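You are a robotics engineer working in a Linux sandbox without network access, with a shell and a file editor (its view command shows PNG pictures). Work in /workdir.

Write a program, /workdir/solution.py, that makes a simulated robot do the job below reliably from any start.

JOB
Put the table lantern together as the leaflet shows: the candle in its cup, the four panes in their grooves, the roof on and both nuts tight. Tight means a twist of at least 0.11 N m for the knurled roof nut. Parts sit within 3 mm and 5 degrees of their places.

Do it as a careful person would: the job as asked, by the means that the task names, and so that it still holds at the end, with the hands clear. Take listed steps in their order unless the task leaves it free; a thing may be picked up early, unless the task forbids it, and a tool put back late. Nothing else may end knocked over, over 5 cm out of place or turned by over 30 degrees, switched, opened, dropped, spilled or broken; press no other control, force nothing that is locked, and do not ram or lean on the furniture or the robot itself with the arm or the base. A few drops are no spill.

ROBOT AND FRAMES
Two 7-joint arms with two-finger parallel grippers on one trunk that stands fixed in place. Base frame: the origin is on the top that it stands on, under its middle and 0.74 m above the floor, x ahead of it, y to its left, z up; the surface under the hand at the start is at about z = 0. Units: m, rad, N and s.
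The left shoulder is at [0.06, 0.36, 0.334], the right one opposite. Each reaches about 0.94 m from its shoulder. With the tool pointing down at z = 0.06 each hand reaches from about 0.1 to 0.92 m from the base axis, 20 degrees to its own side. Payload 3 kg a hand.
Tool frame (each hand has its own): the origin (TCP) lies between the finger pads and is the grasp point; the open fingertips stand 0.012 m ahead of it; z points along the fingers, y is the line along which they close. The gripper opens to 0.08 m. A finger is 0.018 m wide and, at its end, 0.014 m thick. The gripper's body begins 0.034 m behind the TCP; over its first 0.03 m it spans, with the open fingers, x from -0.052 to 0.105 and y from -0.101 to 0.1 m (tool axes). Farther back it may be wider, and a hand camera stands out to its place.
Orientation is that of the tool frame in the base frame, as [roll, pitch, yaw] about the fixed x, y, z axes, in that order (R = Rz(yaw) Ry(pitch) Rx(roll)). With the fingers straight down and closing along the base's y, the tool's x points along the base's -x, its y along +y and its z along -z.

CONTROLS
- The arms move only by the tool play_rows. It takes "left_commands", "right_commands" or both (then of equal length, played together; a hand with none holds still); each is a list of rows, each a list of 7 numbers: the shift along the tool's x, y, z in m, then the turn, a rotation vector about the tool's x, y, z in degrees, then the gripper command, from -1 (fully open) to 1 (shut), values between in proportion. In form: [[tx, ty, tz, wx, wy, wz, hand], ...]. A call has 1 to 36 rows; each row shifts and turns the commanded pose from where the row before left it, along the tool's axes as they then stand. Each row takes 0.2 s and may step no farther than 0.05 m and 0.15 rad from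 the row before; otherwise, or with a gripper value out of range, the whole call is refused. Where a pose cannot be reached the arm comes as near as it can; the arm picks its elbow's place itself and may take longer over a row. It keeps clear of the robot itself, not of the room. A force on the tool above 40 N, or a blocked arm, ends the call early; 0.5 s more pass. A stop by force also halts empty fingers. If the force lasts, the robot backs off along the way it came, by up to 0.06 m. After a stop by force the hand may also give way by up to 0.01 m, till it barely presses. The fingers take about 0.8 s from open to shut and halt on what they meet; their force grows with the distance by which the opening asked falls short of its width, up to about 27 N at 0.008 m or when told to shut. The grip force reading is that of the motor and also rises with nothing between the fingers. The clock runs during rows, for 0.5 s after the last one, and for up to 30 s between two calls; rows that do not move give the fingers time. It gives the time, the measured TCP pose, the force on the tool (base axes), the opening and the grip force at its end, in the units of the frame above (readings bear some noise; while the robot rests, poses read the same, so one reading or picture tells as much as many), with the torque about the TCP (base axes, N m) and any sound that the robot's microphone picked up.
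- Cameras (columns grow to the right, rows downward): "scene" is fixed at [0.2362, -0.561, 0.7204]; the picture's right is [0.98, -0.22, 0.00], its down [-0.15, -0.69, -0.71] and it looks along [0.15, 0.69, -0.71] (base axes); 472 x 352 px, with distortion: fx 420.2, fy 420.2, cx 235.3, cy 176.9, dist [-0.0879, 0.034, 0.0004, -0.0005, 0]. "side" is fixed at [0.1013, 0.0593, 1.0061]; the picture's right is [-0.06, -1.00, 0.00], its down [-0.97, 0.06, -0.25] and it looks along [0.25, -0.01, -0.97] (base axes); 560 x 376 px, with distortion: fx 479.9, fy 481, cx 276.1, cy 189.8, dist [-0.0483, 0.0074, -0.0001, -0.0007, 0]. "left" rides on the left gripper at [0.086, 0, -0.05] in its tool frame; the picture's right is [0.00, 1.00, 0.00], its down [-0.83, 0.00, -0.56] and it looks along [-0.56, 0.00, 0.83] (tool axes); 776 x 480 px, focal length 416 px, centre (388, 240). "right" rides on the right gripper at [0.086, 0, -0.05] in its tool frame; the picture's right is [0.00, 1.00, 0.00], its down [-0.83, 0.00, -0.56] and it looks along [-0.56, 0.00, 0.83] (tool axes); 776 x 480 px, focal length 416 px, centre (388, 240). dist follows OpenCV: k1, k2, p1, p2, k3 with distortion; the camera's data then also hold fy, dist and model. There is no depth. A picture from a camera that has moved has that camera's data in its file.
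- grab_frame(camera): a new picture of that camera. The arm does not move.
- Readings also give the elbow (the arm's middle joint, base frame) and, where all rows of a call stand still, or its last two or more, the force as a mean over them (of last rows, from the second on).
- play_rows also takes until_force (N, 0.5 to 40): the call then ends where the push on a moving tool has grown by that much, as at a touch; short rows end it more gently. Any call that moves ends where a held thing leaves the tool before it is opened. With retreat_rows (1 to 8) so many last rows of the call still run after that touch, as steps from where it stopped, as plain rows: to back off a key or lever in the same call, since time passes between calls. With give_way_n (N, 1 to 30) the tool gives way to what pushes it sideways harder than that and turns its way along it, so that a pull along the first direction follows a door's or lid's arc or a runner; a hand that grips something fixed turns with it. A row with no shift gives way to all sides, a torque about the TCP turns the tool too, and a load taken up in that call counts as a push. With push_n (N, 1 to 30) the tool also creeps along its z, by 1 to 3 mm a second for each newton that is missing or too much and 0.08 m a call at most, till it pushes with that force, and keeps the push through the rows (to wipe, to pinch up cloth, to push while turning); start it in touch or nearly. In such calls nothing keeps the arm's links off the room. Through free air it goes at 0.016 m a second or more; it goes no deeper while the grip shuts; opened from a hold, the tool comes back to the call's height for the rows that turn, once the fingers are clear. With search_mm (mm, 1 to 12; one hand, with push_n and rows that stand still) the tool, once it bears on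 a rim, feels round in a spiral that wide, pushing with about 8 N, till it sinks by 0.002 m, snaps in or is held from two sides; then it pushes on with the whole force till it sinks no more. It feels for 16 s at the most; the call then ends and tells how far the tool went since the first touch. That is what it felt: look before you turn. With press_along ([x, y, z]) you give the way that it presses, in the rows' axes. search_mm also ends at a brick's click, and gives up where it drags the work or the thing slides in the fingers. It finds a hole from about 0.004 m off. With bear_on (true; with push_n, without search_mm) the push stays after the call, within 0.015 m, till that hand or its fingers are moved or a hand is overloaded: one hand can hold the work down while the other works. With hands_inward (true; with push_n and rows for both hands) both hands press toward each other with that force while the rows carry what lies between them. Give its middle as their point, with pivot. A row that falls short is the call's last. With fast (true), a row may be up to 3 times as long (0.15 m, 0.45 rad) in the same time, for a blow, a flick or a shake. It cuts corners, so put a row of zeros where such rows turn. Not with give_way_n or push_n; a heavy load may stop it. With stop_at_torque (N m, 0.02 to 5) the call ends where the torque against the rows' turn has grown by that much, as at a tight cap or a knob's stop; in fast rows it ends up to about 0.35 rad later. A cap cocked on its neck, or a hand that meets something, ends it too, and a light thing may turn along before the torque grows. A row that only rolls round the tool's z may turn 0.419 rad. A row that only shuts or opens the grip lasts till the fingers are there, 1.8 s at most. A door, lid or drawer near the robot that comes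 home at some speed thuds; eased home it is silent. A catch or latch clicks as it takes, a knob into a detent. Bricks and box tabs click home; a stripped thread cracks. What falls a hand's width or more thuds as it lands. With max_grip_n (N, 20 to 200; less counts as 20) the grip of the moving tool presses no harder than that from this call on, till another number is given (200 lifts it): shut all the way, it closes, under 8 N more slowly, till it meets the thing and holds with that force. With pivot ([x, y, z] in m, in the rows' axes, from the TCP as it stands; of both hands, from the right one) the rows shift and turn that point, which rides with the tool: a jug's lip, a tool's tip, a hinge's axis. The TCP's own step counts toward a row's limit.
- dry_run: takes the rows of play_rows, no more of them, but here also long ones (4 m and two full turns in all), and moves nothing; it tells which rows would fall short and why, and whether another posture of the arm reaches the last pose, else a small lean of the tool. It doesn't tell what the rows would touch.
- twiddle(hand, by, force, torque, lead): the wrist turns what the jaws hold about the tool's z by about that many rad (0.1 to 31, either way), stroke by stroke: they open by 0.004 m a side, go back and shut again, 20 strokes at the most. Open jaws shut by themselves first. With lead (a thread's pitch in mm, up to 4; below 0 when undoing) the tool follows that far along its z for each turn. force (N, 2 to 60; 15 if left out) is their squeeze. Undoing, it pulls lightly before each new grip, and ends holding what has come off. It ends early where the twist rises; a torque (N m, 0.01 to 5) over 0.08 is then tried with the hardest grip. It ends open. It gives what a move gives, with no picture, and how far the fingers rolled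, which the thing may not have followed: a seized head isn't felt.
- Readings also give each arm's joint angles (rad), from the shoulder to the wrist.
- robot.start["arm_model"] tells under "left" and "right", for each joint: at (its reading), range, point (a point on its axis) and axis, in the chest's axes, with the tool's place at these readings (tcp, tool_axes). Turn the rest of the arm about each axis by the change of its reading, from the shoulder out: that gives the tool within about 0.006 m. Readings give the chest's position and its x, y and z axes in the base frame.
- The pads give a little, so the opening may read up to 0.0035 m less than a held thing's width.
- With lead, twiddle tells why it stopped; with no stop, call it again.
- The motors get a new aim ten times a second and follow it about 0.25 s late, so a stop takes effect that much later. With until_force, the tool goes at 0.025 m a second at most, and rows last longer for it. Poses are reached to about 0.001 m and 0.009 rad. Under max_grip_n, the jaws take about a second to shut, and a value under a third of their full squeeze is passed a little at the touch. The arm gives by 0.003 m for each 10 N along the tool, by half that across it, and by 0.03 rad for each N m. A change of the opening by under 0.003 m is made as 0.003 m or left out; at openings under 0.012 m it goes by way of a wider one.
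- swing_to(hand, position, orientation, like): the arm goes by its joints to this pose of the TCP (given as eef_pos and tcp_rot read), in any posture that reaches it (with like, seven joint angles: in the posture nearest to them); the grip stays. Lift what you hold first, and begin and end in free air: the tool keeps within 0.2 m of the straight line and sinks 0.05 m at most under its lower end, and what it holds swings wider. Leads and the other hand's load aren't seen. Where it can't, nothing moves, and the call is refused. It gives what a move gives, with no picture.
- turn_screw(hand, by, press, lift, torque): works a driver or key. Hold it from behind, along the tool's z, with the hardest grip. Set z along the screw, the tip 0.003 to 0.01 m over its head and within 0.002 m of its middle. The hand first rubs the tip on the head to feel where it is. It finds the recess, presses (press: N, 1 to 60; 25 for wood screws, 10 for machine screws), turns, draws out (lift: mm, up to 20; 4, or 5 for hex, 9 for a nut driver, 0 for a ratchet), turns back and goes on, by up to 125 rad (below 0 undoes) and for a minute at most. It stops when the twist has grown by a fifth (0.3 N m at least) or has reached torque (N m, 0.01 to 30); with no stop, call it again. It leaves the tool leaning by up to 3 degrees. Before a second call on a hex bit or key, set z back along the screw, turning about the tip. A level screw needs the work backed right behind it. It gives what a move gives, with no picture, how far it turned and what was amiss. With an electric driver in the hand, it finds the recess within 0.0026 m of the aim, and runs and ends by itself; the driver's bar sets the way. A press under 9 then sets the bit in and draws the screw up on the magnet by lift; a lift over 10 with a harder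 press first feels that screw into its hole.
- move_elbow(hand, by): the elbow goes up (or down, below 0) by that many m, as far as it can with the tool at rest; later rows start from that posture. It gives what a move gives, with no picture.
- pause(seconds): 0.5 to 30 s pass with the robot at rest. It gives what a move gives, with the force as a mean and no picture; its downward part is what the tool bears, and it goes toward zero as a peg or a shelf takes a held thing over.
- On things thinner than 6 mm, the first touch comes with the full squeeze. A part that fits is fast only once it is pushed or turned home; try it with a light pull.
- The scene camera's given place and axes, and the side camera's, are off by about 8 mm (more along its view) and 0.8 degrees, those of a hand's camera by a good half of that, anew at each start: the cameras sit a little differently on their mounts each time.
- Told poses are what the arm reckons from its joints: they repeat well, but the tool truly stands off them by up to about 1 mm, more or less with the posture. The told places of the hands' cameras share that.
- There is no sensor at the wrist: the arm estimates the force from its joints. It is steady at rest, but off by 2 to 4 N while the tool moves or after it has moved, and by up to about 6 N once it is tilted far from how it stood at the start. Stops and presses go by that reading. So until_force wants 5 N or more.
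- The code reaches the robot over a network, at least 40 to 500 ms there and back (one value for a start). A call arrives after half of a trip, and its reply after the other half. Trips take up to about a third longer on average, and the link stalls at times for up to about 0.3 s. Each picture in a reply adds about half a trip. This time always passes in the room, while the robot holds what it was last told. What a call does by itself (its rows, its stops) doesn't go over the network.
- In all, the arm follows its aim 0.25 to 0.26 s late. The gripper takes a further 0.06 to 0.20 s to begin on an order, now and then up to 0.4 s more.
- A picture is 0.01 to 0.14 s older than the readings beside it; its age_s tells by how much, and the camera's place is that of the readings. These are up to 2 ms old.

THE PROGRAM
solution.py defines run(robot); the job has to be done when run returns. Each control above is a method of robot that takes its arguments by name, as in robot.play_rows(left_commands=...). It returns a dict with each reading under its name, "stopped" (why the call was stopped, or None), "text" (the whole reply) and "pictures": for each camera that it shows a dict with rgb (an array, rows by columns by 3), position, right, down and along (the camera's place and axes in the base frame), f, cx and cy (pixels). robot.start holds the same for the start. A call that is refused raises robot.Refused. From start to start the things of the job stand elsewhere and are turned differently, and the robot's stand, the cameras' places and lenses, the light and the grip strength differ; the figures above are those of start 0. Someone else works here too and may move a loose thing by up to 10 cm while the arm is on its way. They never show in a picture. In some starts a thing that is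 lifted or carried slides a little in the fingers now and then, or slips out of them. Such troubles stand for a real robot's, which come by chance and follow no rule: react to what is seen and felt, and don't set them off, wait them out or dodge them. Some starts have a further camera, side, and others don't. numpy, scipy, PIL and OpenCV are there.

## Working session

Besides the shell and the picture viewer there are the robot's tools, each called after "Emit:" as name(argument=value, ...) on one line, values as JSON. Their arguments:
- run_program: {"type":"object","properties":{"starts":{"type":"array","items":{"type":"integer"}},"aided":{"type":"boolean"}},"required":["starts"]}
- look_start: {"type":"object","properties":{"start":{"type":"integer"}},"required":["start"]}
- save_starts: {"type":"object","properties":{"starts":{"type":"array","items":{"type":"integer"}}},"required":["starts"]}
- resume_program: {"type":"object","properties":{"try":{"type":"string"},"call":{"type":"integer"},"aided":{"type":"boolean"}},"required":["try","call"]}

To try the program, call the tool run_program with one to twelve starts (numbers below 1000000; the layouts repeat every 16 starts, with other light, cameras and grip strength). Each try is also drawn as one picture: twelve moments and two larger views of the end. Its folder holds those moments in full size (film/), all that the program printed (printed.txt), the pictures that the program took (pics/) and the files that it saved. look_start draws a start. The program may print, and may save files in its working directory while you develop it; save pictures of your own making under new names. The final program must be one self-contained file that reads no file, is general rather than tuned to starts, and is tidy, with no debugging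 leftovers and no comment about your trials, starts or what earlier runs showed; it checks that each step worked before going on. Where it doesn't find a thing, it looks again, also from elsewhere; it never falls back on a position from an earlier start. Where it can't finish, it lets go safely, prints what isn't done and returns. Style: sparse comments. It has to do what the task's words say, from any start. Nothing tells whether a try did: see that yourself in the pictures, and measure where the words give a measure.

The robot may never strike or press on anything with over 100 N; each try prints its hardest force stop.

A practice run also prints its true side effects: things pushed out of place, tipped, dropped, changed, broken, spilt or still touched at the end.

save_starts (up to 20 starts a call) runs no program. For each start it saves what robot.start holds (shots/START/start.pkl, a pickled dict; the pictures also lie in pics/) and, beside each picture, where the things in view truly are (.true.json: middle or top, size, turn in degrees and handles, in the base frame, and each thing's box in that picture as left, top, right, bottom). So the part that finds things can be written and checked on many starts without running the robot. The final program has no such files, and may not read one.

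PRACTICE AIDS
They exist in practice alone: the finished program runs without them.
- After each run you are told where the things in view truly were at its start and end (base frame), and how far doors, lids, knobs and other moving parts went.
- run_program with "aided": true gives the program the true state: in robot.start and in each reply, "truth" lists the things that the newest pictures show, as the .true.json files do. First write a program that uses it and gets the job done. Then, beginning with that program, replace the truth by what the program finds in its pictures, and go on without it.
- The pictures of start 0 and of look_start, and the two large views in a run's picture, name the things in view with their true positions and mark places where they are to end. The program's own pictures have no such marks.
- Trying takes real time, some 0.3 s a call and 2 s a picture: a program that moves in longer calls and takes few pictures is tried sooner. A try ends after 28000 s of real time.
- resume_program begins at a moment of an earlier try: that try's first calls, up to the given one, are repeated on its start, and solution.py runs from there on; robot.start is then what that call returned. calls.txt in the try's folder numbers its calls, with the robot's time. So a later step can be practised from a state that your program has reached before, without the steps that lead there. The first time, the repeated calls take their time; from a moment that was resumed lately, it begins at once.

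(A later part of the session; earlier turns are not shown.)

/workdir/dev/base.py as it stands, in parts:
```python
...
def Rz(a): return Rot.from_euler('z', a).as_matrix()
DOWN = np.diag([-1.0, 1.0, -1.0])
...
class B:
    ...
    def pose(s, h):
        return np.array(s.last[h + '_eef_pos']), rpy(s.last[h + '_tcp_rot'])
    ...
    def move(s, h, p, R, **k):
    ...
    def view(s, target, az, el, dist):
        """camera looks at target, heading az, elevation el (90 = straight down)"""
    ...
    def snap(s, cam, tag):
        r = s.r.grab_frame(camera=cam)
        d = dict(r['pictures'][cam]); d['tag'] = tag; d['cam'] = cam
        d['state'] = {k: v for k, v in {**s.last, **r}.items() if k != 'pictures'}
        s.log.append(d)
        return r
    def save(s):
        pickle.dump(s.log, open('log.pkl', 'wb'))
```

View /workdir/my/a.png

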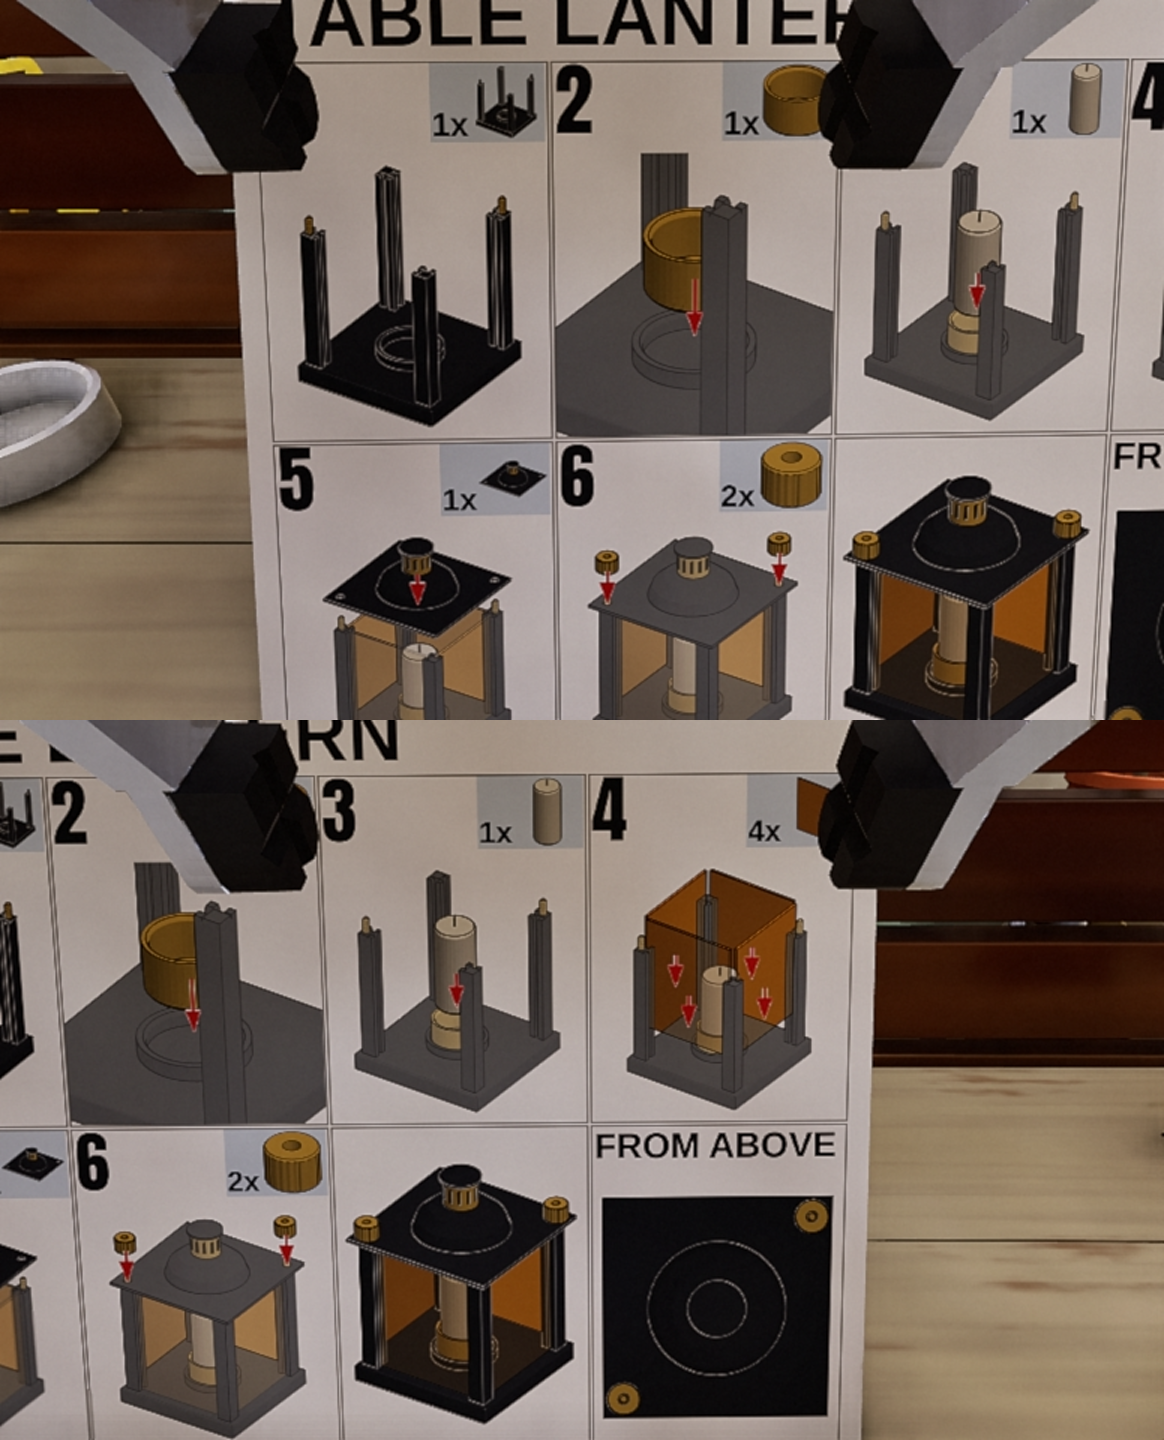

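View /workdir/my/b.png

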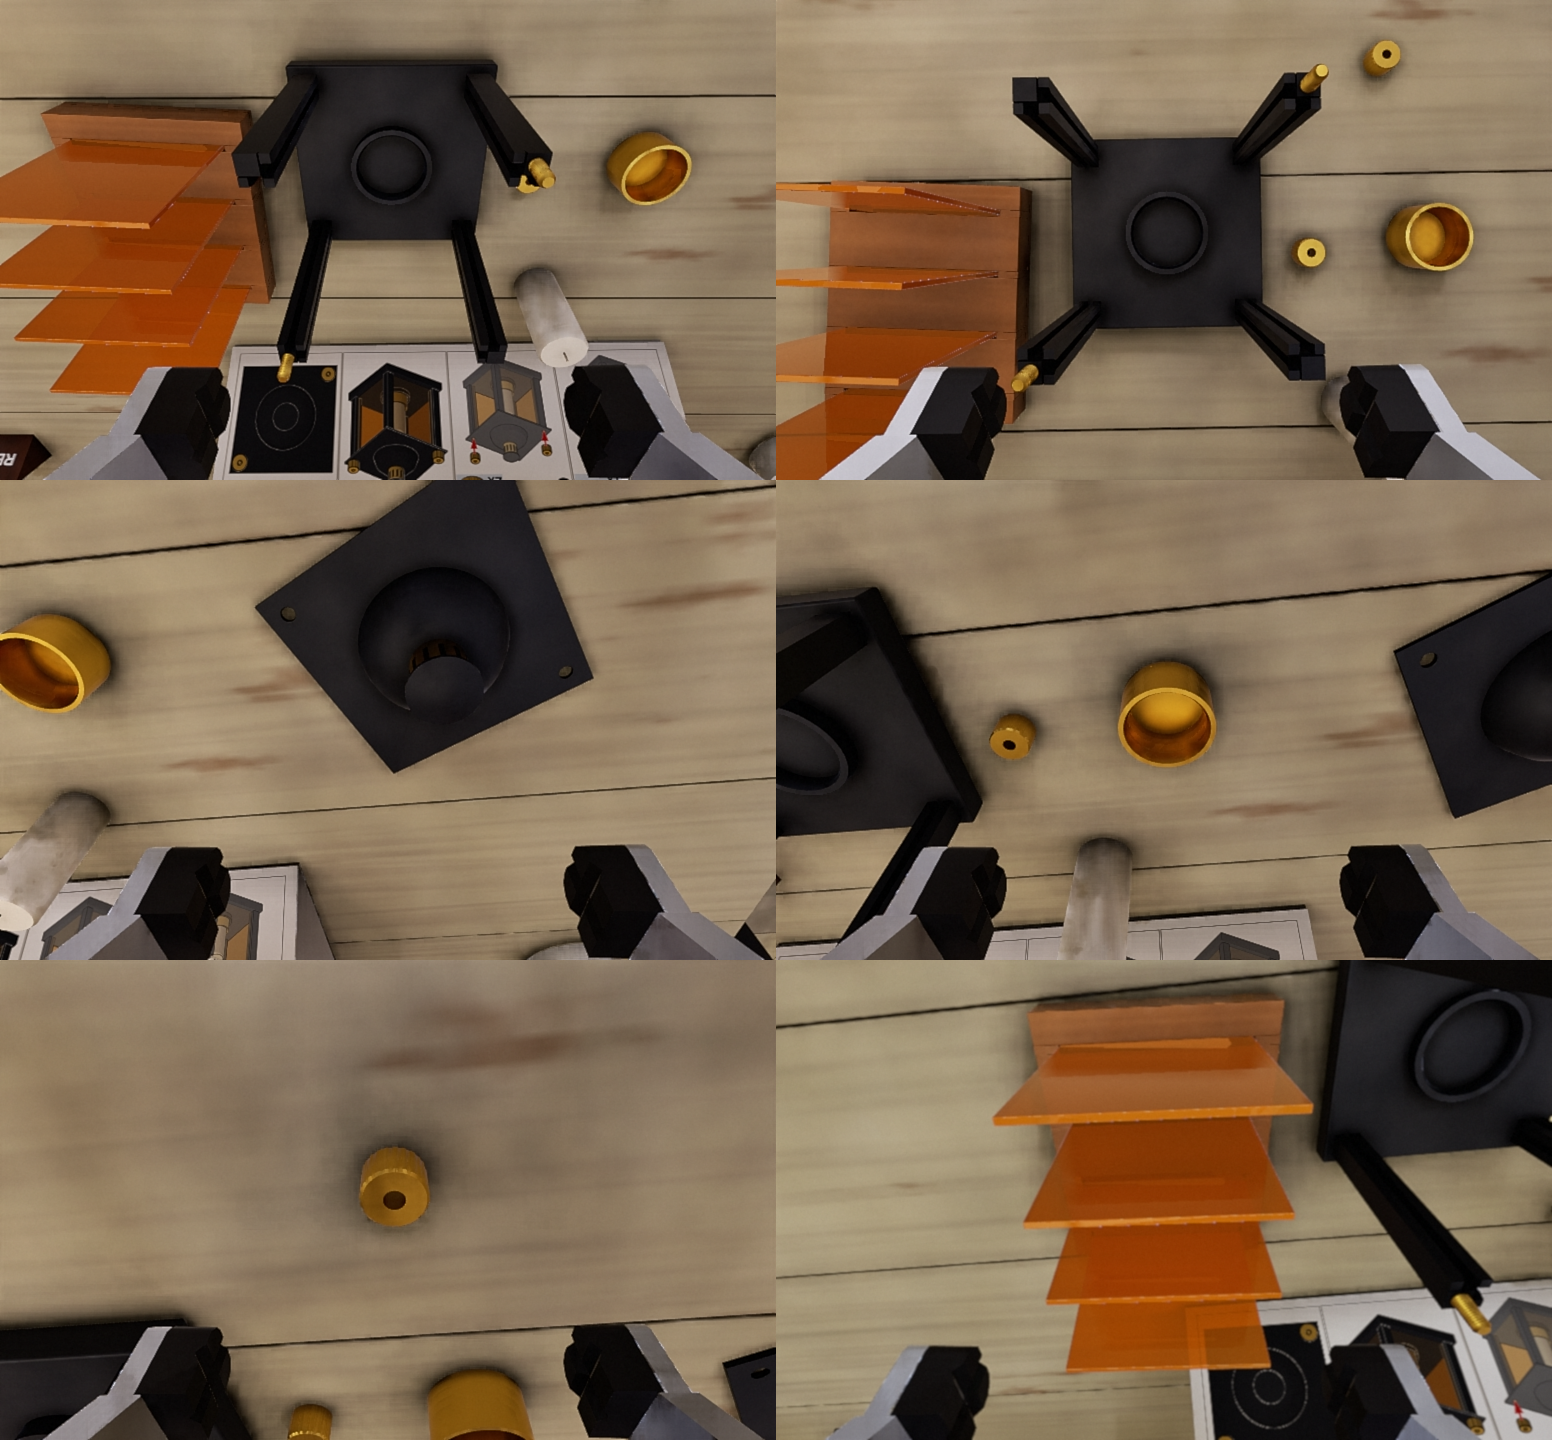

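View /workdir/my/c.png

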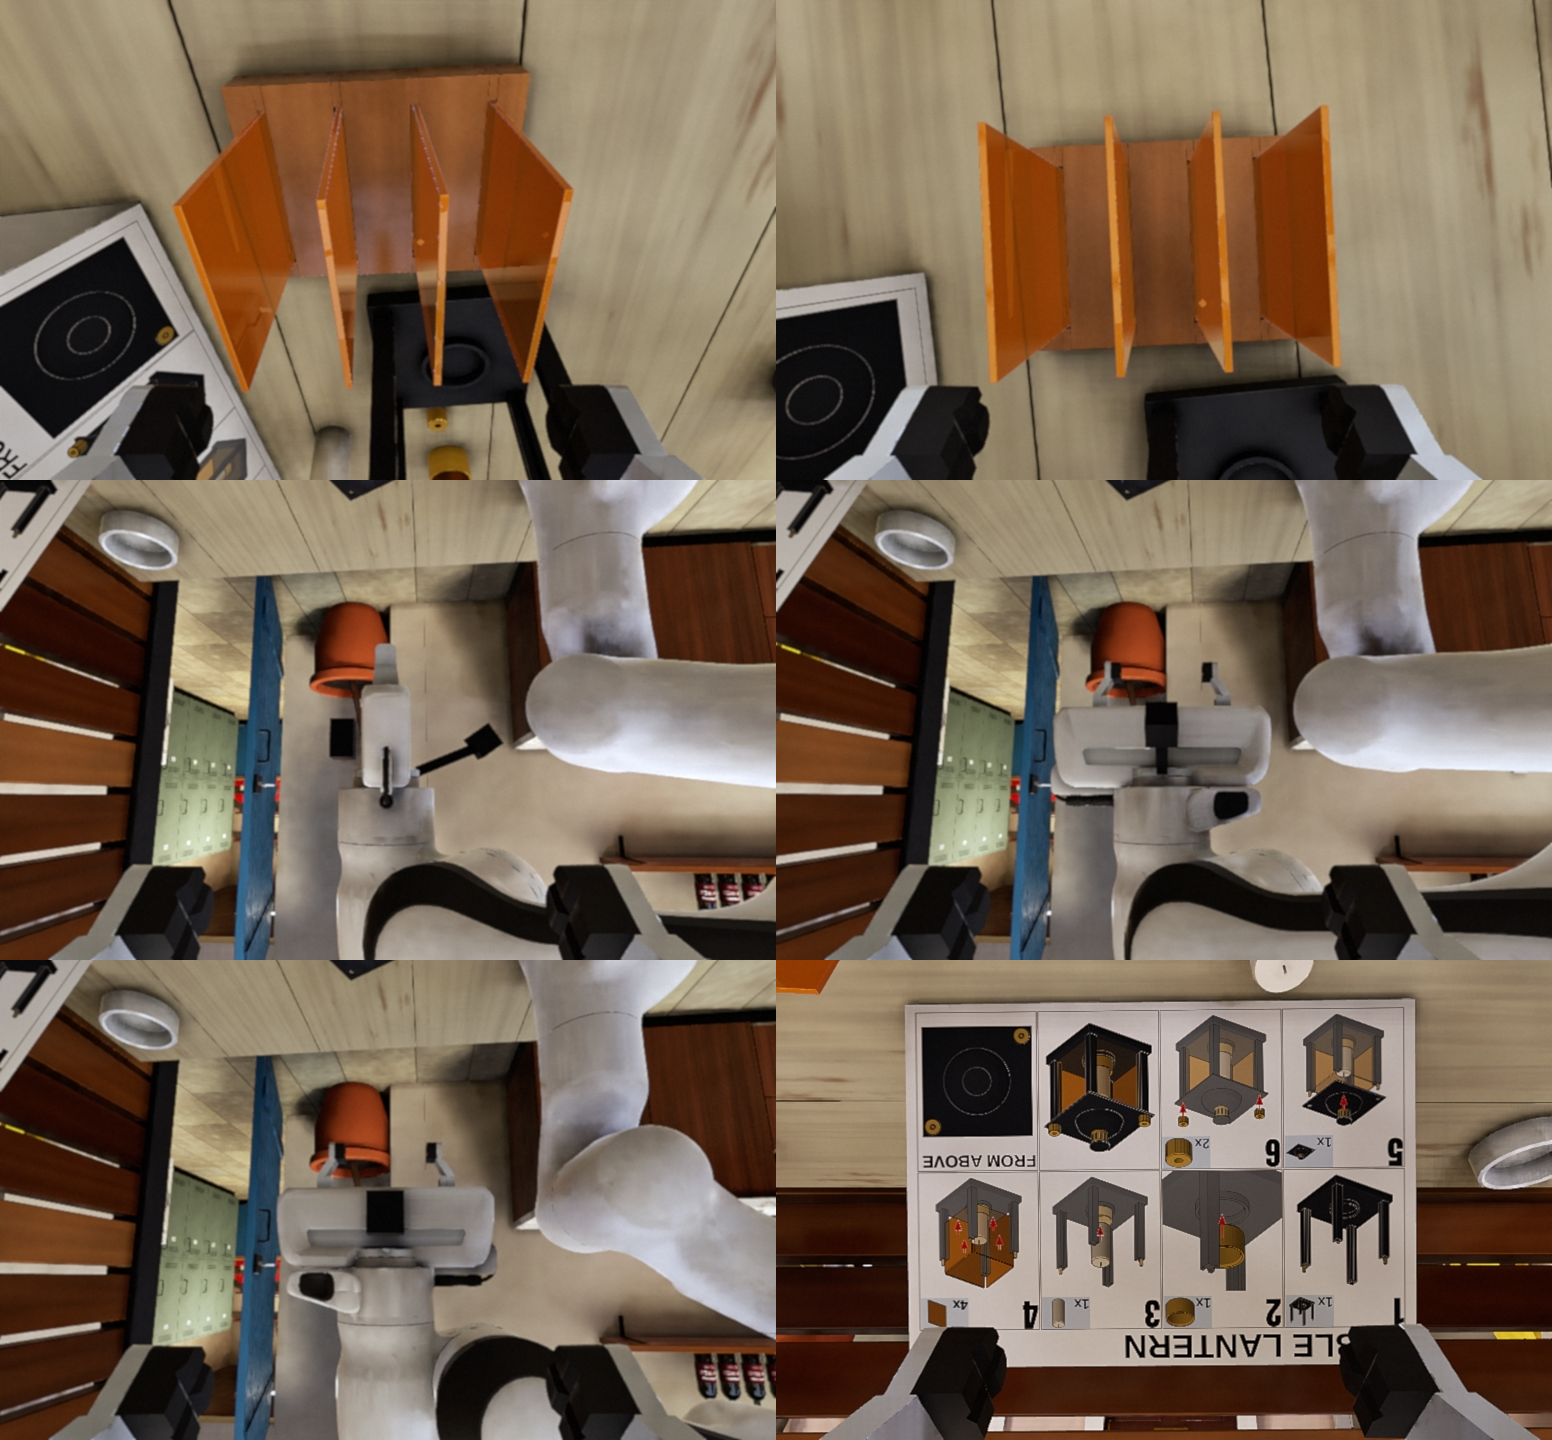

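```bash
cd /workdir; python3 -c "
import pickle,cv2,numpy as np
L=pickle.load(open('runs/002_start0/log.pkl','rb'))
D={d['tag']:d['rgb'][:,:,::-1] for d in L}
print(L[5]['state']['truth'] if len(str(L[5]['state']['truth']))<1500 else str(L[5]['state']['truth'])[:1500])
print(L[5]['state']['taken'])
def crop(k,x,y,w=80,h=80,s=5,g=0.45):
    im=D[k][y-h//2:y+h//2,x-w//2:x+w//2].astype(np.float32)/255
    return cv2.resize((im**g*255).astype(np.uint8),None,fx=s,fy=s,interpolation=cv2.INTER_CUBIC)
r1=np.hstack([crop('frametop',260,100),crop('frametop',525,90),crop('frametop',260,365),crop('frametop',525,355)])
r2=np.hstack([crop('frame',260,160),crop('frame',530,165),crop('frame',295,350),crop('frame',490,345)])
r3=np.hstack([crop('hand',415,260,200,200,4,0.8)[::-1,::-1],crop('hand2',385,260,240,240,800/240,0.8)[::-1,::-1]])
cv2.imwrite('my/a.png',np.vstack([r1,r2,r3]))
"
```

```text
[{'name': 'candle cup', 'centre': [0.334, 0.145, 0.013], 'size': [0.044, 0.044, 0.026], 'yaw': -138.0, 'tilt': 0, 'foot_top_z': [0.0, 0.026]}, {'name': 'lantern candle', 'centre': [0.454, 0.104, 0.039], 'size': [0.036, 0.036, 0.078], 'yaw': 139.0, 'tilt': 0, 'foot_top_z': [0.0, 0.078]}, {'name': 'amber pane', 'centre': [0.341, -0.192, 0.065], 'size': [0.097, 0.003, 0.119], 'yaw': -88.0, 'tilt': 2, 'foot_top_z': [0.005, 0.124]}, {'name': 'amber pane', 'centre': [0.38, -0.19, 0.065], 'size': [0.097, 0.003, 0.119], 'yaw': -88.0, 'tilt': 2, 'foot_top_z': [0.005, 0.124]}, {'name': 'amber pane', 'centre': [0.42, -0.188, 0.065], 'size': [0.097, 0.003, 0.119], 'yaw': -88.0, 'tilt': 2, 'foot_top_z': [0.005, 0.124]}, {'name': 'amber pane', 'centre': [0.464, -0.186, 0.065], 'size': [0.097, 0.003, 0.119], 'yaw': -88.0, 'tilt': 2, 'foot_top_z': [0.005, 0.124]}, {'name': 'lantern roof', 'centre': [0.329, 0.342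, 0.029], 'size': [0.132, 0.132, 0.057], 'yaw': -148.0, 'tilt': 0, 'foot_top_z': [0.0, 0.057]}, {'name': 'knurled roof nut', 'centre': [0.212, 0.108, 0.007], 'size': [0.02, 0.019, 0.014], 'yaw': -120.0, 'tilt': 0, 'foot_top_z': [0.0, 0.014]}, {'name': 'knurled roof nut', 'centre': [0.351, 0.067, 0.007], 'size': [0.02, 0.019, 0.014], 'yaw': 14.0, 'tilt': 0, 'foot_top_z': [0.0, 0.014]}, {'name': 'lantern frame', 'centre': [0.345, -0.032, 0.076], 'size': [0.128, 0.128, 0.152], 'yaw': -85.0, 'tilt': 0, 'foot_top_z': [0.0, 0.152]}, {'name': 'pane rack', 'centre': [0.402, -0.189, 0.013], 's
```

View /workdir/my/a.png

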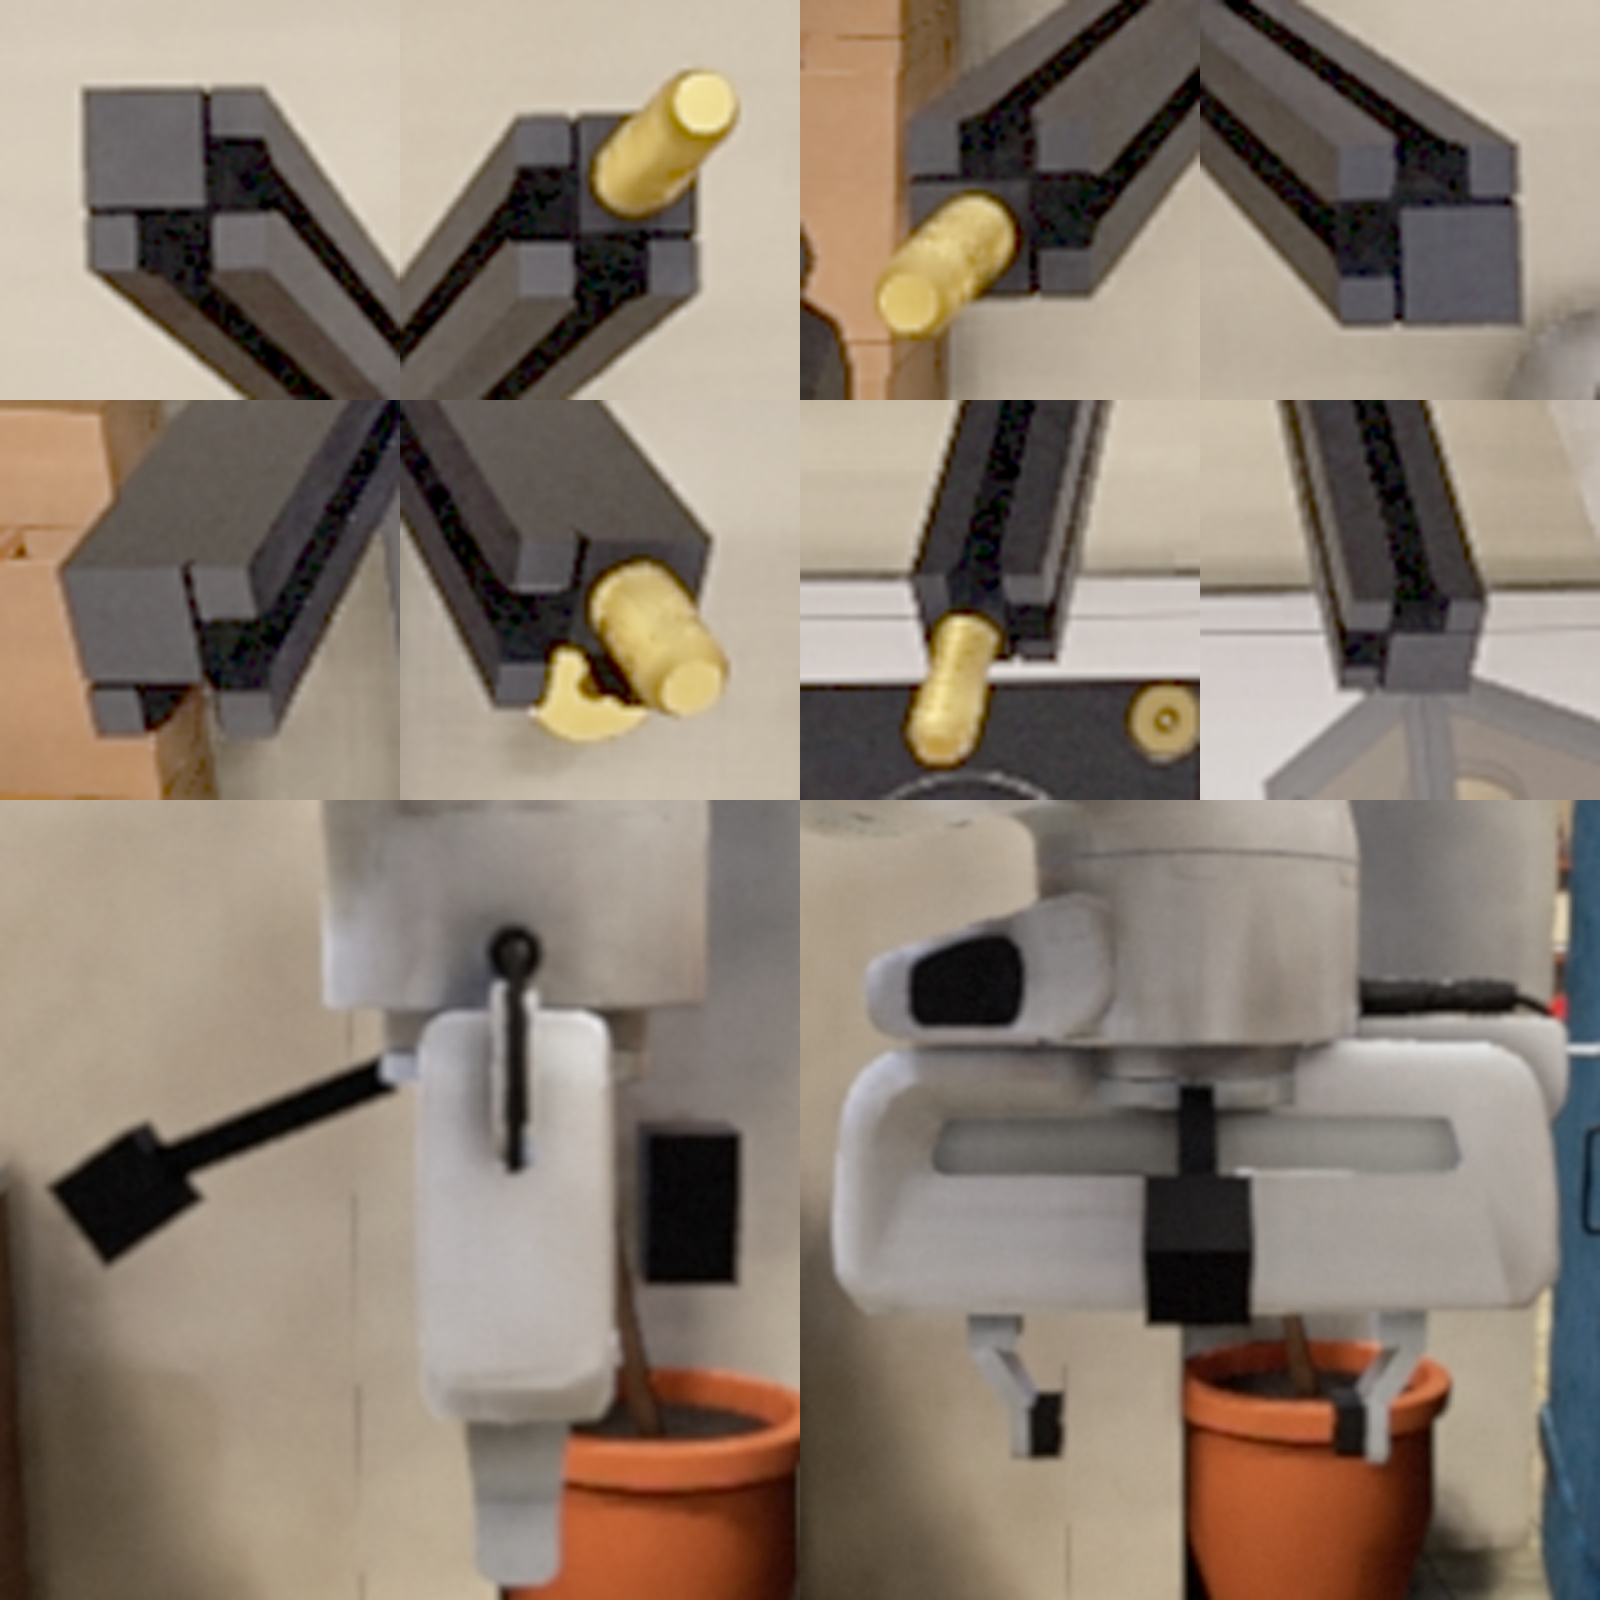

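```bash
cd /workdir; cat dev/base.py > solution.py; cat >> solution.py <<'EOF'

def run(robot):
    b = B(robot)
    F = np.array([0.345, -0.032, 0.0])
    b.move('right', [0.40, -0.45, 0.35], DOWN)
    b.move('left', [0.36, 0.1, 0.35], DOWN)
    def show(t):
        p, R = b.pose('left'); print(t, b.last['time'], np.round(p*1000,1), np.round(np.degrees(Rot.from_matrix(R @ DOWN.T).as_rotvec()), 2), b.last['left_contact_force'])
    show('start')
    for i in range(3):
        b.last = robot.play_rows(left_commands=[[0,0,0,0,0,0,-1]]); show('zero')
    for ax, d in [(0,0.0003),(0,-0.0003),(1,0.0003),(1,-0.0003)]:
        for i in range(5):
            row = [0,0,0,0,0,0,-1]; row[ax] = d
            b.last = robot.play_rows(left_commands=[row]); show(f'{ax} {d}')
    for ax, d in [(3,0.2),(3,-0.2),(5,0.2),(5,-0.2)]:
        for i in range(3):
            row = [0,0,0,0,0,0,-1]; row[ax] = d
            b.last = robot.play_rows(left_commands=[row]); show(f'{ax} {d}')
    r = robot.dry_run(left_commands=[[0.1,0,0,0,0,0,-1],[0.2,0,0.3,0,0,0,-1],[0,0,0,0,0,200,-1]]); print({k:v for k,v in r.items() if k!='truth'})
    r = robot.dry_run(left_commands=[[0.01,0,0,0,0,0,-1]]); print({k:v for k,v in r.items() if k!='truth'})
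    for i,(az, el, d, z) in enumerate([(5,56,0.22,0.1),(-40,56,0.2,0.1),(-85,56,0.22,0.1),(-130,56,0.2,0.1),(-85,85,0.2,0.1),(5,85,0.17,0.1),(50,60,0.2,0.1),(-85,30,0.25,0.1)]):
        b.move('left', *b.view(F+[0,0,z], az, el, d)); b.snap('left', f'frame{i}')
    b.move('left', [0.36, 0.1, 0.35], Rz(-np.pi/2) @ DOWN)
    b.move('left', *b.view([0.454,0.104,0.05], -90, 56, 0.15)); b.snap('left', 'candle0')
    b.move('left', *b.view([0.454,0.104,0.05], -45, 70, 0.17)); b.snap('left', 'candle1')
    b.move('left', *b.view([0.334, 0.145, 0.013], -90, 56, 0.15)); b.snap('left', 'cup0')
    b.move('left', *b.view([0.334, 0.145, 0.013], -170, 70, 0.2)); b.snap('left', 'cup1')
    b.move('left', *b.view([0.329, 0.342, 0.02], -170, 70, 0.2)); b.snap('left', 'roof0')
    b.move('left', *b.view([0.329, 0.342, 0.02], -170, 45, 0.17)); b.snap('left', 'roof1')
    b.move('left', [0.45, 0.35, 0.3], Rz(-np.pi/2) @ DOWN)
    b.move('left', [0.45, 0.45, 0.35], DOWN)
    b.move('right', [0.36, -0.1, 0.35], DOWN)
    for i,(az, el, d, z) in enumerate([(5,56,0.22,0.1),(50,56,0.2,0.1),(95,56,0.22,0.1),(140,56,0.2,0.1),(95,85,0.2,0.1),(5,85,0.17,0.1)]):
        b.move('right', *b.view(F+[0,0,z], az, el, d)); b.snap('right', f'frameR{i}')
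    b.move('right', [0.36, -0.1, 0.35], Rz(np.pi/2) @ DOWN)
    b.move('right', *b.view([0.329, 0.342, 0.03], 90, 20, 0.16)); b.snap('right', 'roof2')
    b.move('right', [0.36, 0.1, 0.35], Rz(np.pi/2) @ DOWN)
    b.move('right', *b.view([0.05, 0.0, 0.1], 150, 40, 0.45)); b.snap('right', 'pole')
    b.move('right', *b.view([0.25, 0.0, 0.0], 90, 85, 0.62)); b.snap('right', 'over')
    b.snap('scene','scene'); b.snap('side','side')
    b.save()
EOF
```

```text
(no output)
```

Emit:
run_program(starts=[0])

```text
start 0: the program ran to its end; ended at 120 s after 93 calls; force stops 0; side effects: none; picture: runs/003_start0/film.png
truly, at the start (base frame, m): candle cup middle [0.334, 0.145, 0.013], turned -138.0 degrees; lantern candle middle [0.454, 0.104, 0.039], turned 139.0 degrees; amber pane middle [0.341, -0.192, 0.065], turned -88.0 degrees; amber pane middle [0.38, -0.19, 0.065], turned -88.0 degrees; amber pane middle [0.42, -0.188, 0.065], turned -88.0 degrees; amber pane middle [0.464, -0.186, 0.065], turned -88.0 degrees; lantern roof middle [0.329, 0.342, 0.029], turned -148.0 degrees; knurled roof nut middle [0.212, 0.108, 0.007], turned -120.0 degrees; knurled roof nut middle [0.351, 0.067, 0.007], turned 14.0 degrees; pane rack middle [0.402, -0.189, 0.013], turned -88.0 degrees; leaflet middle [0.631, 0.049, 0.133], turned -84.0 degrees; ashtray middle [0.687, 0.502, 0.018], turned -85.0 degrees; lantern frame middle [0.345, -0.032, 0.076], turned -85.0 degrees
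truly, at the end (base frame, m): candle cup middle [0.334, 0.145, 0.013], turned -138.0 degrees; lantern candle middle [0.454, 0.104, 0.039], turned 139.0 degrees; amber pane middle [0.341, -0.192, 0.065], turned -88.0 degrees; amber pane middle [0.38, -0.19, 0.065], turned -88.0 degrees; amber pane middle [0.42, -0.188, 0.065], turned -88.0 degrees; amber pane middle [0.464, -0.186, 0.065], turned -88.0 degrees; lantern roof middle [0.329, 0.342, 0.029], turned -148.0 degrees; knurled roof nut middle [0.212, 0.108, 0.007], turned -120.0 degrees; knurled roof nut middle [0.351, 0.067, 0.007], turned 14.0 degrees; ashtray middle [0.687, 0.502, 0.018], turned -85.0 degrees
15  0.09  0.07] [0.82, 0.166, -0.227, 2.498, 0.082, 0.485, -1.045] [-1.2, -1.4, 2.1] []
left t 64.8 err [ 0.1  0.  -0. ] [ 0.26 -0.17  0.02] [0.958, 0.248, -0.361, 2.276, 0.047, 0.878, -0.223] [-0.8, -0.7, 0.0] []
left t 67.2 err [ 0.1 -0.1  1.7] [-0.15  0.09 -0.27] [0.934, 0.021, -0.258, 2.876, 0.026, 0.246, -0.925] [1.0, -1.0, 1.0] []
left t 70.3 err [ 0.3 -0.3 -1.2] [0.19 0.09 0.25] [0.841, -0.162, -0.253, 2.927, -0.838, 0.288, -1.576] [0.2, -1.1, -0.3] []
left t 75.3 err [  3.6 -98.9  -3.9] [0.06 0.18 0.05] [-0.475, -1.204, 1.566, 3.033, 1.576, 0.967, -3.348] [-0.6, -1.3, 0.8] []
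left t 78.2 err [-0.2 -0.7 -0.2] [-0.09  0.02 -0.19] [-1.216, -0.646, 1.491, 2.85, 1.005, 0.885, -3.644] [-0.7, -1.6, 1.7] []
left t 82.1 err [ 0.1  0.5 -1. ] [ 0.11 -0.02  0.3 ] [-1.25, -1.077, 1.093, 2.534, 0.913, 1.41, -2.274] [0.1, 0.1, 0.3] []
left t 85.3 err [0.6 0.5 0.6] [0.03 0.11 0.09] [-1.658, -1.234, 1.033, 2.4, 0.949, 1.655, -1.033] [-1.2, -0.6, 0.7] []
right t 87.9 err [-0.8  0.1  0.1] [-0.09 -0.    0.02] [0.279, -0.52, 0.394, 2.501, 0.211, 1.136, 0.536] [0.0, -1.9, 0.2] []
right t 90.8 err [ 0.2 -0.2  0.7] [ 0.1  -0.14 -0.33] [0.728, -0.274, 0.194, 2.648, 0.079, 0.763, 0.777] [0.6, -0.3, -0.9] []
right t 93.1 err [-0.1  0.3 -0.3] [0.11 0.17 0.4 ] [0.829, -0.229, 0.026, 2.662, 0.016, 0.712, -0.037] [0.6, -0.2, 1.6] []
right t 95.2 err [-0.1 -0.1 -0.4] [ 0.04 -0.09 -0.03] [0.881, -0.265, -0.093, 2.646, -0.038, 0.759, -0.84] [2.6, -0.6, -2.8] []
right t 97.6 err [-0.1 -0.1  0. ] [-0.21  0.07 -0.11] [0.96, -0.152, -0.166, 2.576, -0.044, 0.719, -1.611] [-0.9, -2.8, 0.2] []
right t 102.4 err [ 4.5 -9.1  0.7] [4.9  2.56 8.04] [2.717, -0.878, -1.546, 2.211, -0.995, 1.611, -0.124] [1.6, -3.4, 0.6] []
right t 106.3 err [-0.  -0.1  0.2] [ 0.3  -0.19  0.04] [2.531, -0.824, -1.745, 2.192, -0.478, 1.253, 1.049] [-1.0, -1.7, -1.8] []
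right t 109.8 err [ 0.2 -0.4  0.6] [-0.23  0.21  0.1 ] [2.063, -1.129, -1.018, 2.421, -0.876, 1.567, -0.108] [0.9, 0.8, -0.2] []
right t 112.9 err [  8.1 -98.2  64.9] [-9.1   0.1  -0.25] [2.859, -1.721, -1.571, 2.124, -1.826, 1.199, 0.288] [0.8, -1.2, -1.2] []
right t 114.6 err [ -8.5  37.  -76.6] [11.    0.09 -0.  ] [2.82, -1.323, -1.398, 2.075, -1.309, 1.408, 0.211] [-0.6, -0.5, -0.9] []
right t 117.1 err [-0.7 -0.2  0.1] [ 0.18 -0.41 -0.01] [2.046, -1.466, -0.922, 2.587, -0.723, 1.649, -0.984] [-1.1, -1.0, -0.8] []
right t 119.6 err [  4.4 -30.8 -43.9] [10.23  6.33 15.17] [2.243, -0.618, -0.813, 1.988, -0.461, 1.93, -0.349] [0.2, -1.8, -0.9] []
```

```bash
cd /workdir; head -52 runs/003_start0/printed.txt | cut -c1-700; python3 -c "
import pickle,cv2,numpy as np
L=pickle.load(open('runs/003_start0/log.pkl','rb'))
ims=[cv2.putText(cv2.resize(d['rgb'][:,:,::-1],(388,240),interpolation=cv2.INTER_AREA),d['tag'],(3,15),0,0.5,(0,255,0)) for d in L]
while len(ims)%5: ims.append(ims[0]*0)
cv2.imwrite('my/a.png',np.vstack([np.hstack(ims[i:i+5]) for i in range(0,len(ims),5)]))
for s in range(16):
    st=pickle.load(open(f'shots/{s}/start.pkl','rb'))
    print(s,[(c,st['pictures'][c]['f'],st['pictures'][c]['cx'],st['pictures'][c]['rgb'].shape[:2],'dist' in st['pictures'][c]) for c in ['left','right']], st['arm_model']['left']['point'][0], st['chest position'])
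"
```

```text
right t 3.0 err [0.6 0.2 0.2] [0.02 0.   0.02] [-0.04, -0.644, -0.195, 2.62, -0.127, 1.159, -0.145] [1.8, -1.1, -0.1] []
left t 5.4 err [-0.9 -0.1  0.4] [0.09 0.   0.03] [0.328, -0.511, 0.353, 2.503, 0.187, 1.131, 0.557] [0.7, -0.4, 1.3] []
start 5.4 [359.1  99.9 350.4] [0.09 0.   0.03] [0.7, -0.4, 1.3]
zero 6.3 [359.5 100.2 350.3] [0.02 0.   0.03] [0.7, -0.3, 1.3]
zero 7.2 [359.5 100.2 350.3] [0.02 0.   0.03] [0.6, -0.4, 1.3]
zero 8.0 [359.5 100.2 350.3] [0.02 0.   0.03] [0.7, -0.3, 1.3]
0 0.0003 8.9 [359.5 100.2 350.3] [0.02 0.   0.03] [0.7, -0.3, 1.3]
0 0.0003 9.7 [359.5 100.2 350.3] [0.02 0.   0.03] [0.7, -0.4, 1.3]
0 0.0003 10.6 [359.5 100.2 350.3] [0.02 0.   0.03] [0.7, -0.3, 1.2]
0 0.0003 11.5 [358.5 100.5 350.2] [0.02 0.   0.03] [0.4, -0.3, 0.7]
0 0.0003 12.4 [358.5 100.5 350.2] [0.02 0.   0.03] [0.3, -0.2, 0.7]
0 -0.0003 13.2 [358.5 100.5 350.2] [0.02 0.   0.03] [0.3, -0.2, 0.7]
0 -0.0003 14.1 [358.5 100.5 350.2] [0.02 0.   0.03] [0.3, -0.3, 0.6]
0 -0.0003 15.0 [359.5 100.3 350.1] [0.02 0.   0.03] [-0.7, -0.5, 0.7]
0 -0.0003 15.9 [359.5 100.3 350.2] [0.02 0.   0.03] [-0.7, -0.5, 0.7]
0 -0.0003 16.7 [359.5 100.3 350.1] [0.02 0.   0.03] [-0.6, -0.5, 0.7]
1 0.0003 17.6 [359.5 100.3 350.1] [0.02 0.   0.03] [-0.7, -0.5, 0.6]
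1 0.0003 18.5 [359.5 100.3 350.2] [0.02 0.   0.03] [-0.7, -0.5, 0.7]
1 0.0003 19.3 [359.7 101.1 350.1] [0.02 0.   0.03] [-0.8, -0.6, 0.7]
1 0.0003 20.2 [359.7 101.1 350.1] [0.02 0.   0.03] [-0.8, -0.6, 0.7]
1 0.0003 21.1 [359.7 101.1 350.1] [0.02 0.   0.03] [-0.8, -0.6, 0.7]
1 -0.0003 22.0 [359.7 101.1 350.1] [0.02 0.   0.03] [-0.8, -0.6, 0.8]
1 -0.0003 22.8 [359.7 101.1 350.1] [0.02 0.   0.03] [-0.8, -0.5, 0.7]
1 -0.0003 23.7 [359.7 101.1 350.1] [0.02 0.   0.03] [-0.8, -0.5, 0.7]
1 -0.0003 24.7 [359.5 100.1 350. ] [0.02 0.   0.03] [-0.6, -0.5, 0.5]
1 -0.0003 25.5 [359.5 100.2 350. ] [0.02 0.   0.03] [-0.5, -0.5, 0.5]
3 0.2 26.4 [359.5 100.2 350. ] [0.02 0.   0.03] [-0.4, -0.5, 0.5]
3 0.2 27.3 [359.5 100.3 349.9] [-0.49  0.11  0.03] [-0.5, -0.6, 0.4]
3 0.2 28.1 [359.5 100.3 349.9] [-0.49  0.11  0.03] [-0.5, -0.6, 0.5]
3 -0.2 29.0 [359.5 100.3 349.9] [-0.49  0.11  0.03] [-0.5, -0.6, 0.5]
3 -0.2 29.9 [359.5 100.3 349.9] [-0.49  0.11  0.03] [-0.5, -0.6, 0.5]
3 -0.2 30.8 [359.5 100.2 349.9] [-0.03 -0.    0.03] [-0.2, -0.9, -0.2]
5 0.2 31.6 [359.5 100.2 349.9] [-0.03 -0.    0.03] [-0.2, -1.0, -0.1]
5 0.2 32.5 [359.5 100.2 349.9] [-0.03  0.   -0.49] [-0.2, -0.8, 0.2]
5 0.2 33.4 [359.5 100.2 349.9] [-0.03  0.   -0.49] [-0.1, -0.7, 0.1]
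5 -0.2 34.3 [359.5 100.2 349.9] [-0.03  0.   -0.49] [-0.1, -0.8, 0.2]
5 -0.2 35.2 [359.5 100.2 349.9] [-0.03  0.   -0.49] [-0.2, -0.8, 0.2]
5 -0.2 36.0 [359.5 100.2 349.9] [-0.03  0.   -0.03] [-0.3, -0.7, 0.3]
{'stopped': None, 'text': "left hand would fall short: row 3 (row 3: the arm would meet the robot's body; short by 0.0 m and 3.368 rad; no clear posture reaches the last pose from here; it does with the tool turned by [-0.244, -0.105, 0.0] rad about the base axes)", 'left hand would fall short': "row 3 (row 3: the arm would meet the robot's body; short by 0.0 m and 3.368 rad; no clear posture reaches the last pose from here; it does with the tool turned by [-0.244, -0.105, 0.0] rad about the base axes)", 'pictures': {}}
{'stopped': None, 'text': 'every row is in reach', 'every row is in reach': '', 'pictures': {}}
left t 38.2 err [ 0.2 -0.7 -0.3] [-0.05  0.14  0.02] [0.353, -0.119, 0.658, 2.461, 0.108, 0.78, 1.018] [0.1, -0.3, 1.0] []
left t 40.5 err [0.1 0.7 0.7] [ 0.14 -0.16 -0.2 ] [0.386, -0.101, 0.572, 2.501, 0.079, 0.731, 0.195] [-0.7, -0.3, 0.4] []
left t 42.9 err [ 0.3 -0.2  0.3] [-0.14 -0.04  0.11] [0.431, -0.152, 0.471, 2.508, 0.098, 0.771, -0.654] [0.0, -1.3, -1.0] []
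left t 45.3 err [ 0.   0.5 -0.1] [0.11 0.18 0.08] [0.461, -0.033, 0.429, 2.436, 0.019, 0.74, -1.393] [-1.2, -0.2, 1.9] []
left t 47.9 err [ 0.6 -0.2  0.5] [ 0.1  -0.27  0.13] [0.644, 0.339, 0.442, 1.93, -0.333, 1.401, -0.241] [-0.7, -1.0, 2.9] []
left t 51.4 err [-0.3 -0.1 -0.1] [-0.28 -0.06 -0.05] [0.485, 0.269, 0.284, 2.119, 0.339, 1.129, 0.654] [-1.8, -0.7, 1.2] []
left t 53.8 err [ 0.2 -0.1 -0.2] [0.07 0.06 0.28] [0.639, -0.012, 0.323, 2.416, 0.11, 0.724, 1.759] [0.4, -0.8, 0.7] []
left t 58.5 err [-0.4 -0.3 -0.2] [ 0.08 -0.08 -0.36] [1.196, -0.429, -0.48, 2.925, 0.401, 0.293, -1.136] [0.6, -0.3, -0.5] []
left t 60.4 err [1.  1.2 0. ] [ 0.   -0.03  0.18] [0.88, -0.483, -0.155, 2.505, -0.08, 1.117, -0.789] [-0.5, -0.1, 0.2] []
left t 62.5 err [-0.8 -0.8 -0.9] [-0.15  0.09  0.07] [0.82, 0.166, -0.227, 2.498, 0.082, 0.485, -1.045] [-1.2, -1.4, 2.1] []
left t 64.8 err [ 0.1  0.  -0. ] [ 0.26 -0.17  0.02] [0.958, 0.248, -0.361, 2.276, 0.047, 0.878, -0.223] [-0.8, -0.7, 0.0] []
left t 67.2 err [ 0.1 -0.1  1.7] [-0.15  0.09 -0.27] [0.934, 0.021, -0.258, 2.876, 0.026, 0.246, -0.925] [1.0, -1.0, 1.0] []
0 [('left', 415.7, 388.0, (480, 776), False), ('right', 415.7, 388.0, (480, 776), False)] [0.06, 0.36, 0.0] [-0.0, 0.0001, 0.3341]
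1 [('left', 415.7, 388.0, (480, 776), False), ('right', 415.7, 388.0, (480, 776), False)] [0.06, 0.36, 0.0] [-0.0001, -0.0, 0.3341]
2 [('left', 415.7, 388.0, (480, 776), False), ('right', 415.7, 388.0, (480, 776), False)] [0.06, 0.36, 0.0] [-0.0, 0.0001, 0.3339]
3 [('left', 415.7, 388.0, (480, 776), False), ('right', 415.7, 388.0, (480, 776), False)] [0.06, 0.36, 0.0] [-0.0001, 0.0001, 0.334]
4 [('left', 415.7, 388.0, (480, 776), False), ('right', 415.7, 388.0, (480, 776), False)] [0.06, 0.36, 0.0] [0.0, 0.0, 0.3341]
5 [('left', 415.7, 388.0, (480, 776), False), ('right', 415.7, 388.0, (480, 776), False)] [0.06, 0.36, 0.0] [0.0001, 0.0002, 0.3341]
6 [('left', 415.7, 388.0, (480, 776), False), ('right', 415.7, 388.0, (480, 776), False)] [0.06, 0.36, 0.0] [-0.0001, 0.0, 0.334]
7 [('left', 415.7, 388.0, (480, 776), False), ('right', 415.7, 388.0, (480, 776), False)] [0.06, 0.36, 0.0] [0.0001, 0.0001, 0.334]
8 [('left', 415.7, 388.0, (480, 776), False), ('right', 415.7, 388.0, (480, 776), False)] [0.06, 0.36, 0.0] [-0.0002, 0.0002, 0.3339]
9 [('left', 415.7, 388.0, (480, 776), False), ('right', 415.7, 388.0, (480, 776), False)] [0.06, 0.36, 0.0] [0.0001, 0.0001, 0.3338]
10 [('left', 415.7, 388.0, (480, 776), False), ('right', 415.7, 388.0, (480, 776), False)] [0.06, 0.36, 0.0] [-0.0, -0.0001, 0.334]
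11 [('left', 415.7, 388.0, (480, 776), False), ('right', 415.7, 388.0, (480, 776), False)] [0.06, 0.36, 0.0] [-0.0001, 0.0, 0.3341]
12 [('left', 415.7, 388.0, (480, 776), False), ('right', 415.7, 388.0, (480, 776), False)] [0.06, 0.36, 0.0] [0.0001, -0.0002, 0.3339]
13 [('left', 415.7, 388.0, (480, 776), False), ('right', 415.7, 388.0, (480, 776), False)] [0.06, 0.36, 0.0] [-0.0001, 0.0, 0.334]
14 [('left', 415.7, 388.0, (480, 776), False), ('right', 415.7, 388.0, (480, 776), False)] [0.06, 0.36, 0.0] [-0.0, 0.0001, 0.334]
15 [('left', 415.7, 388.0, (480, 776), False), ('right', 415.7, 388.0, (480, 776), False)] [0.06, 0.36, 0.0] [0.0, -0.0, 0.3339]
```

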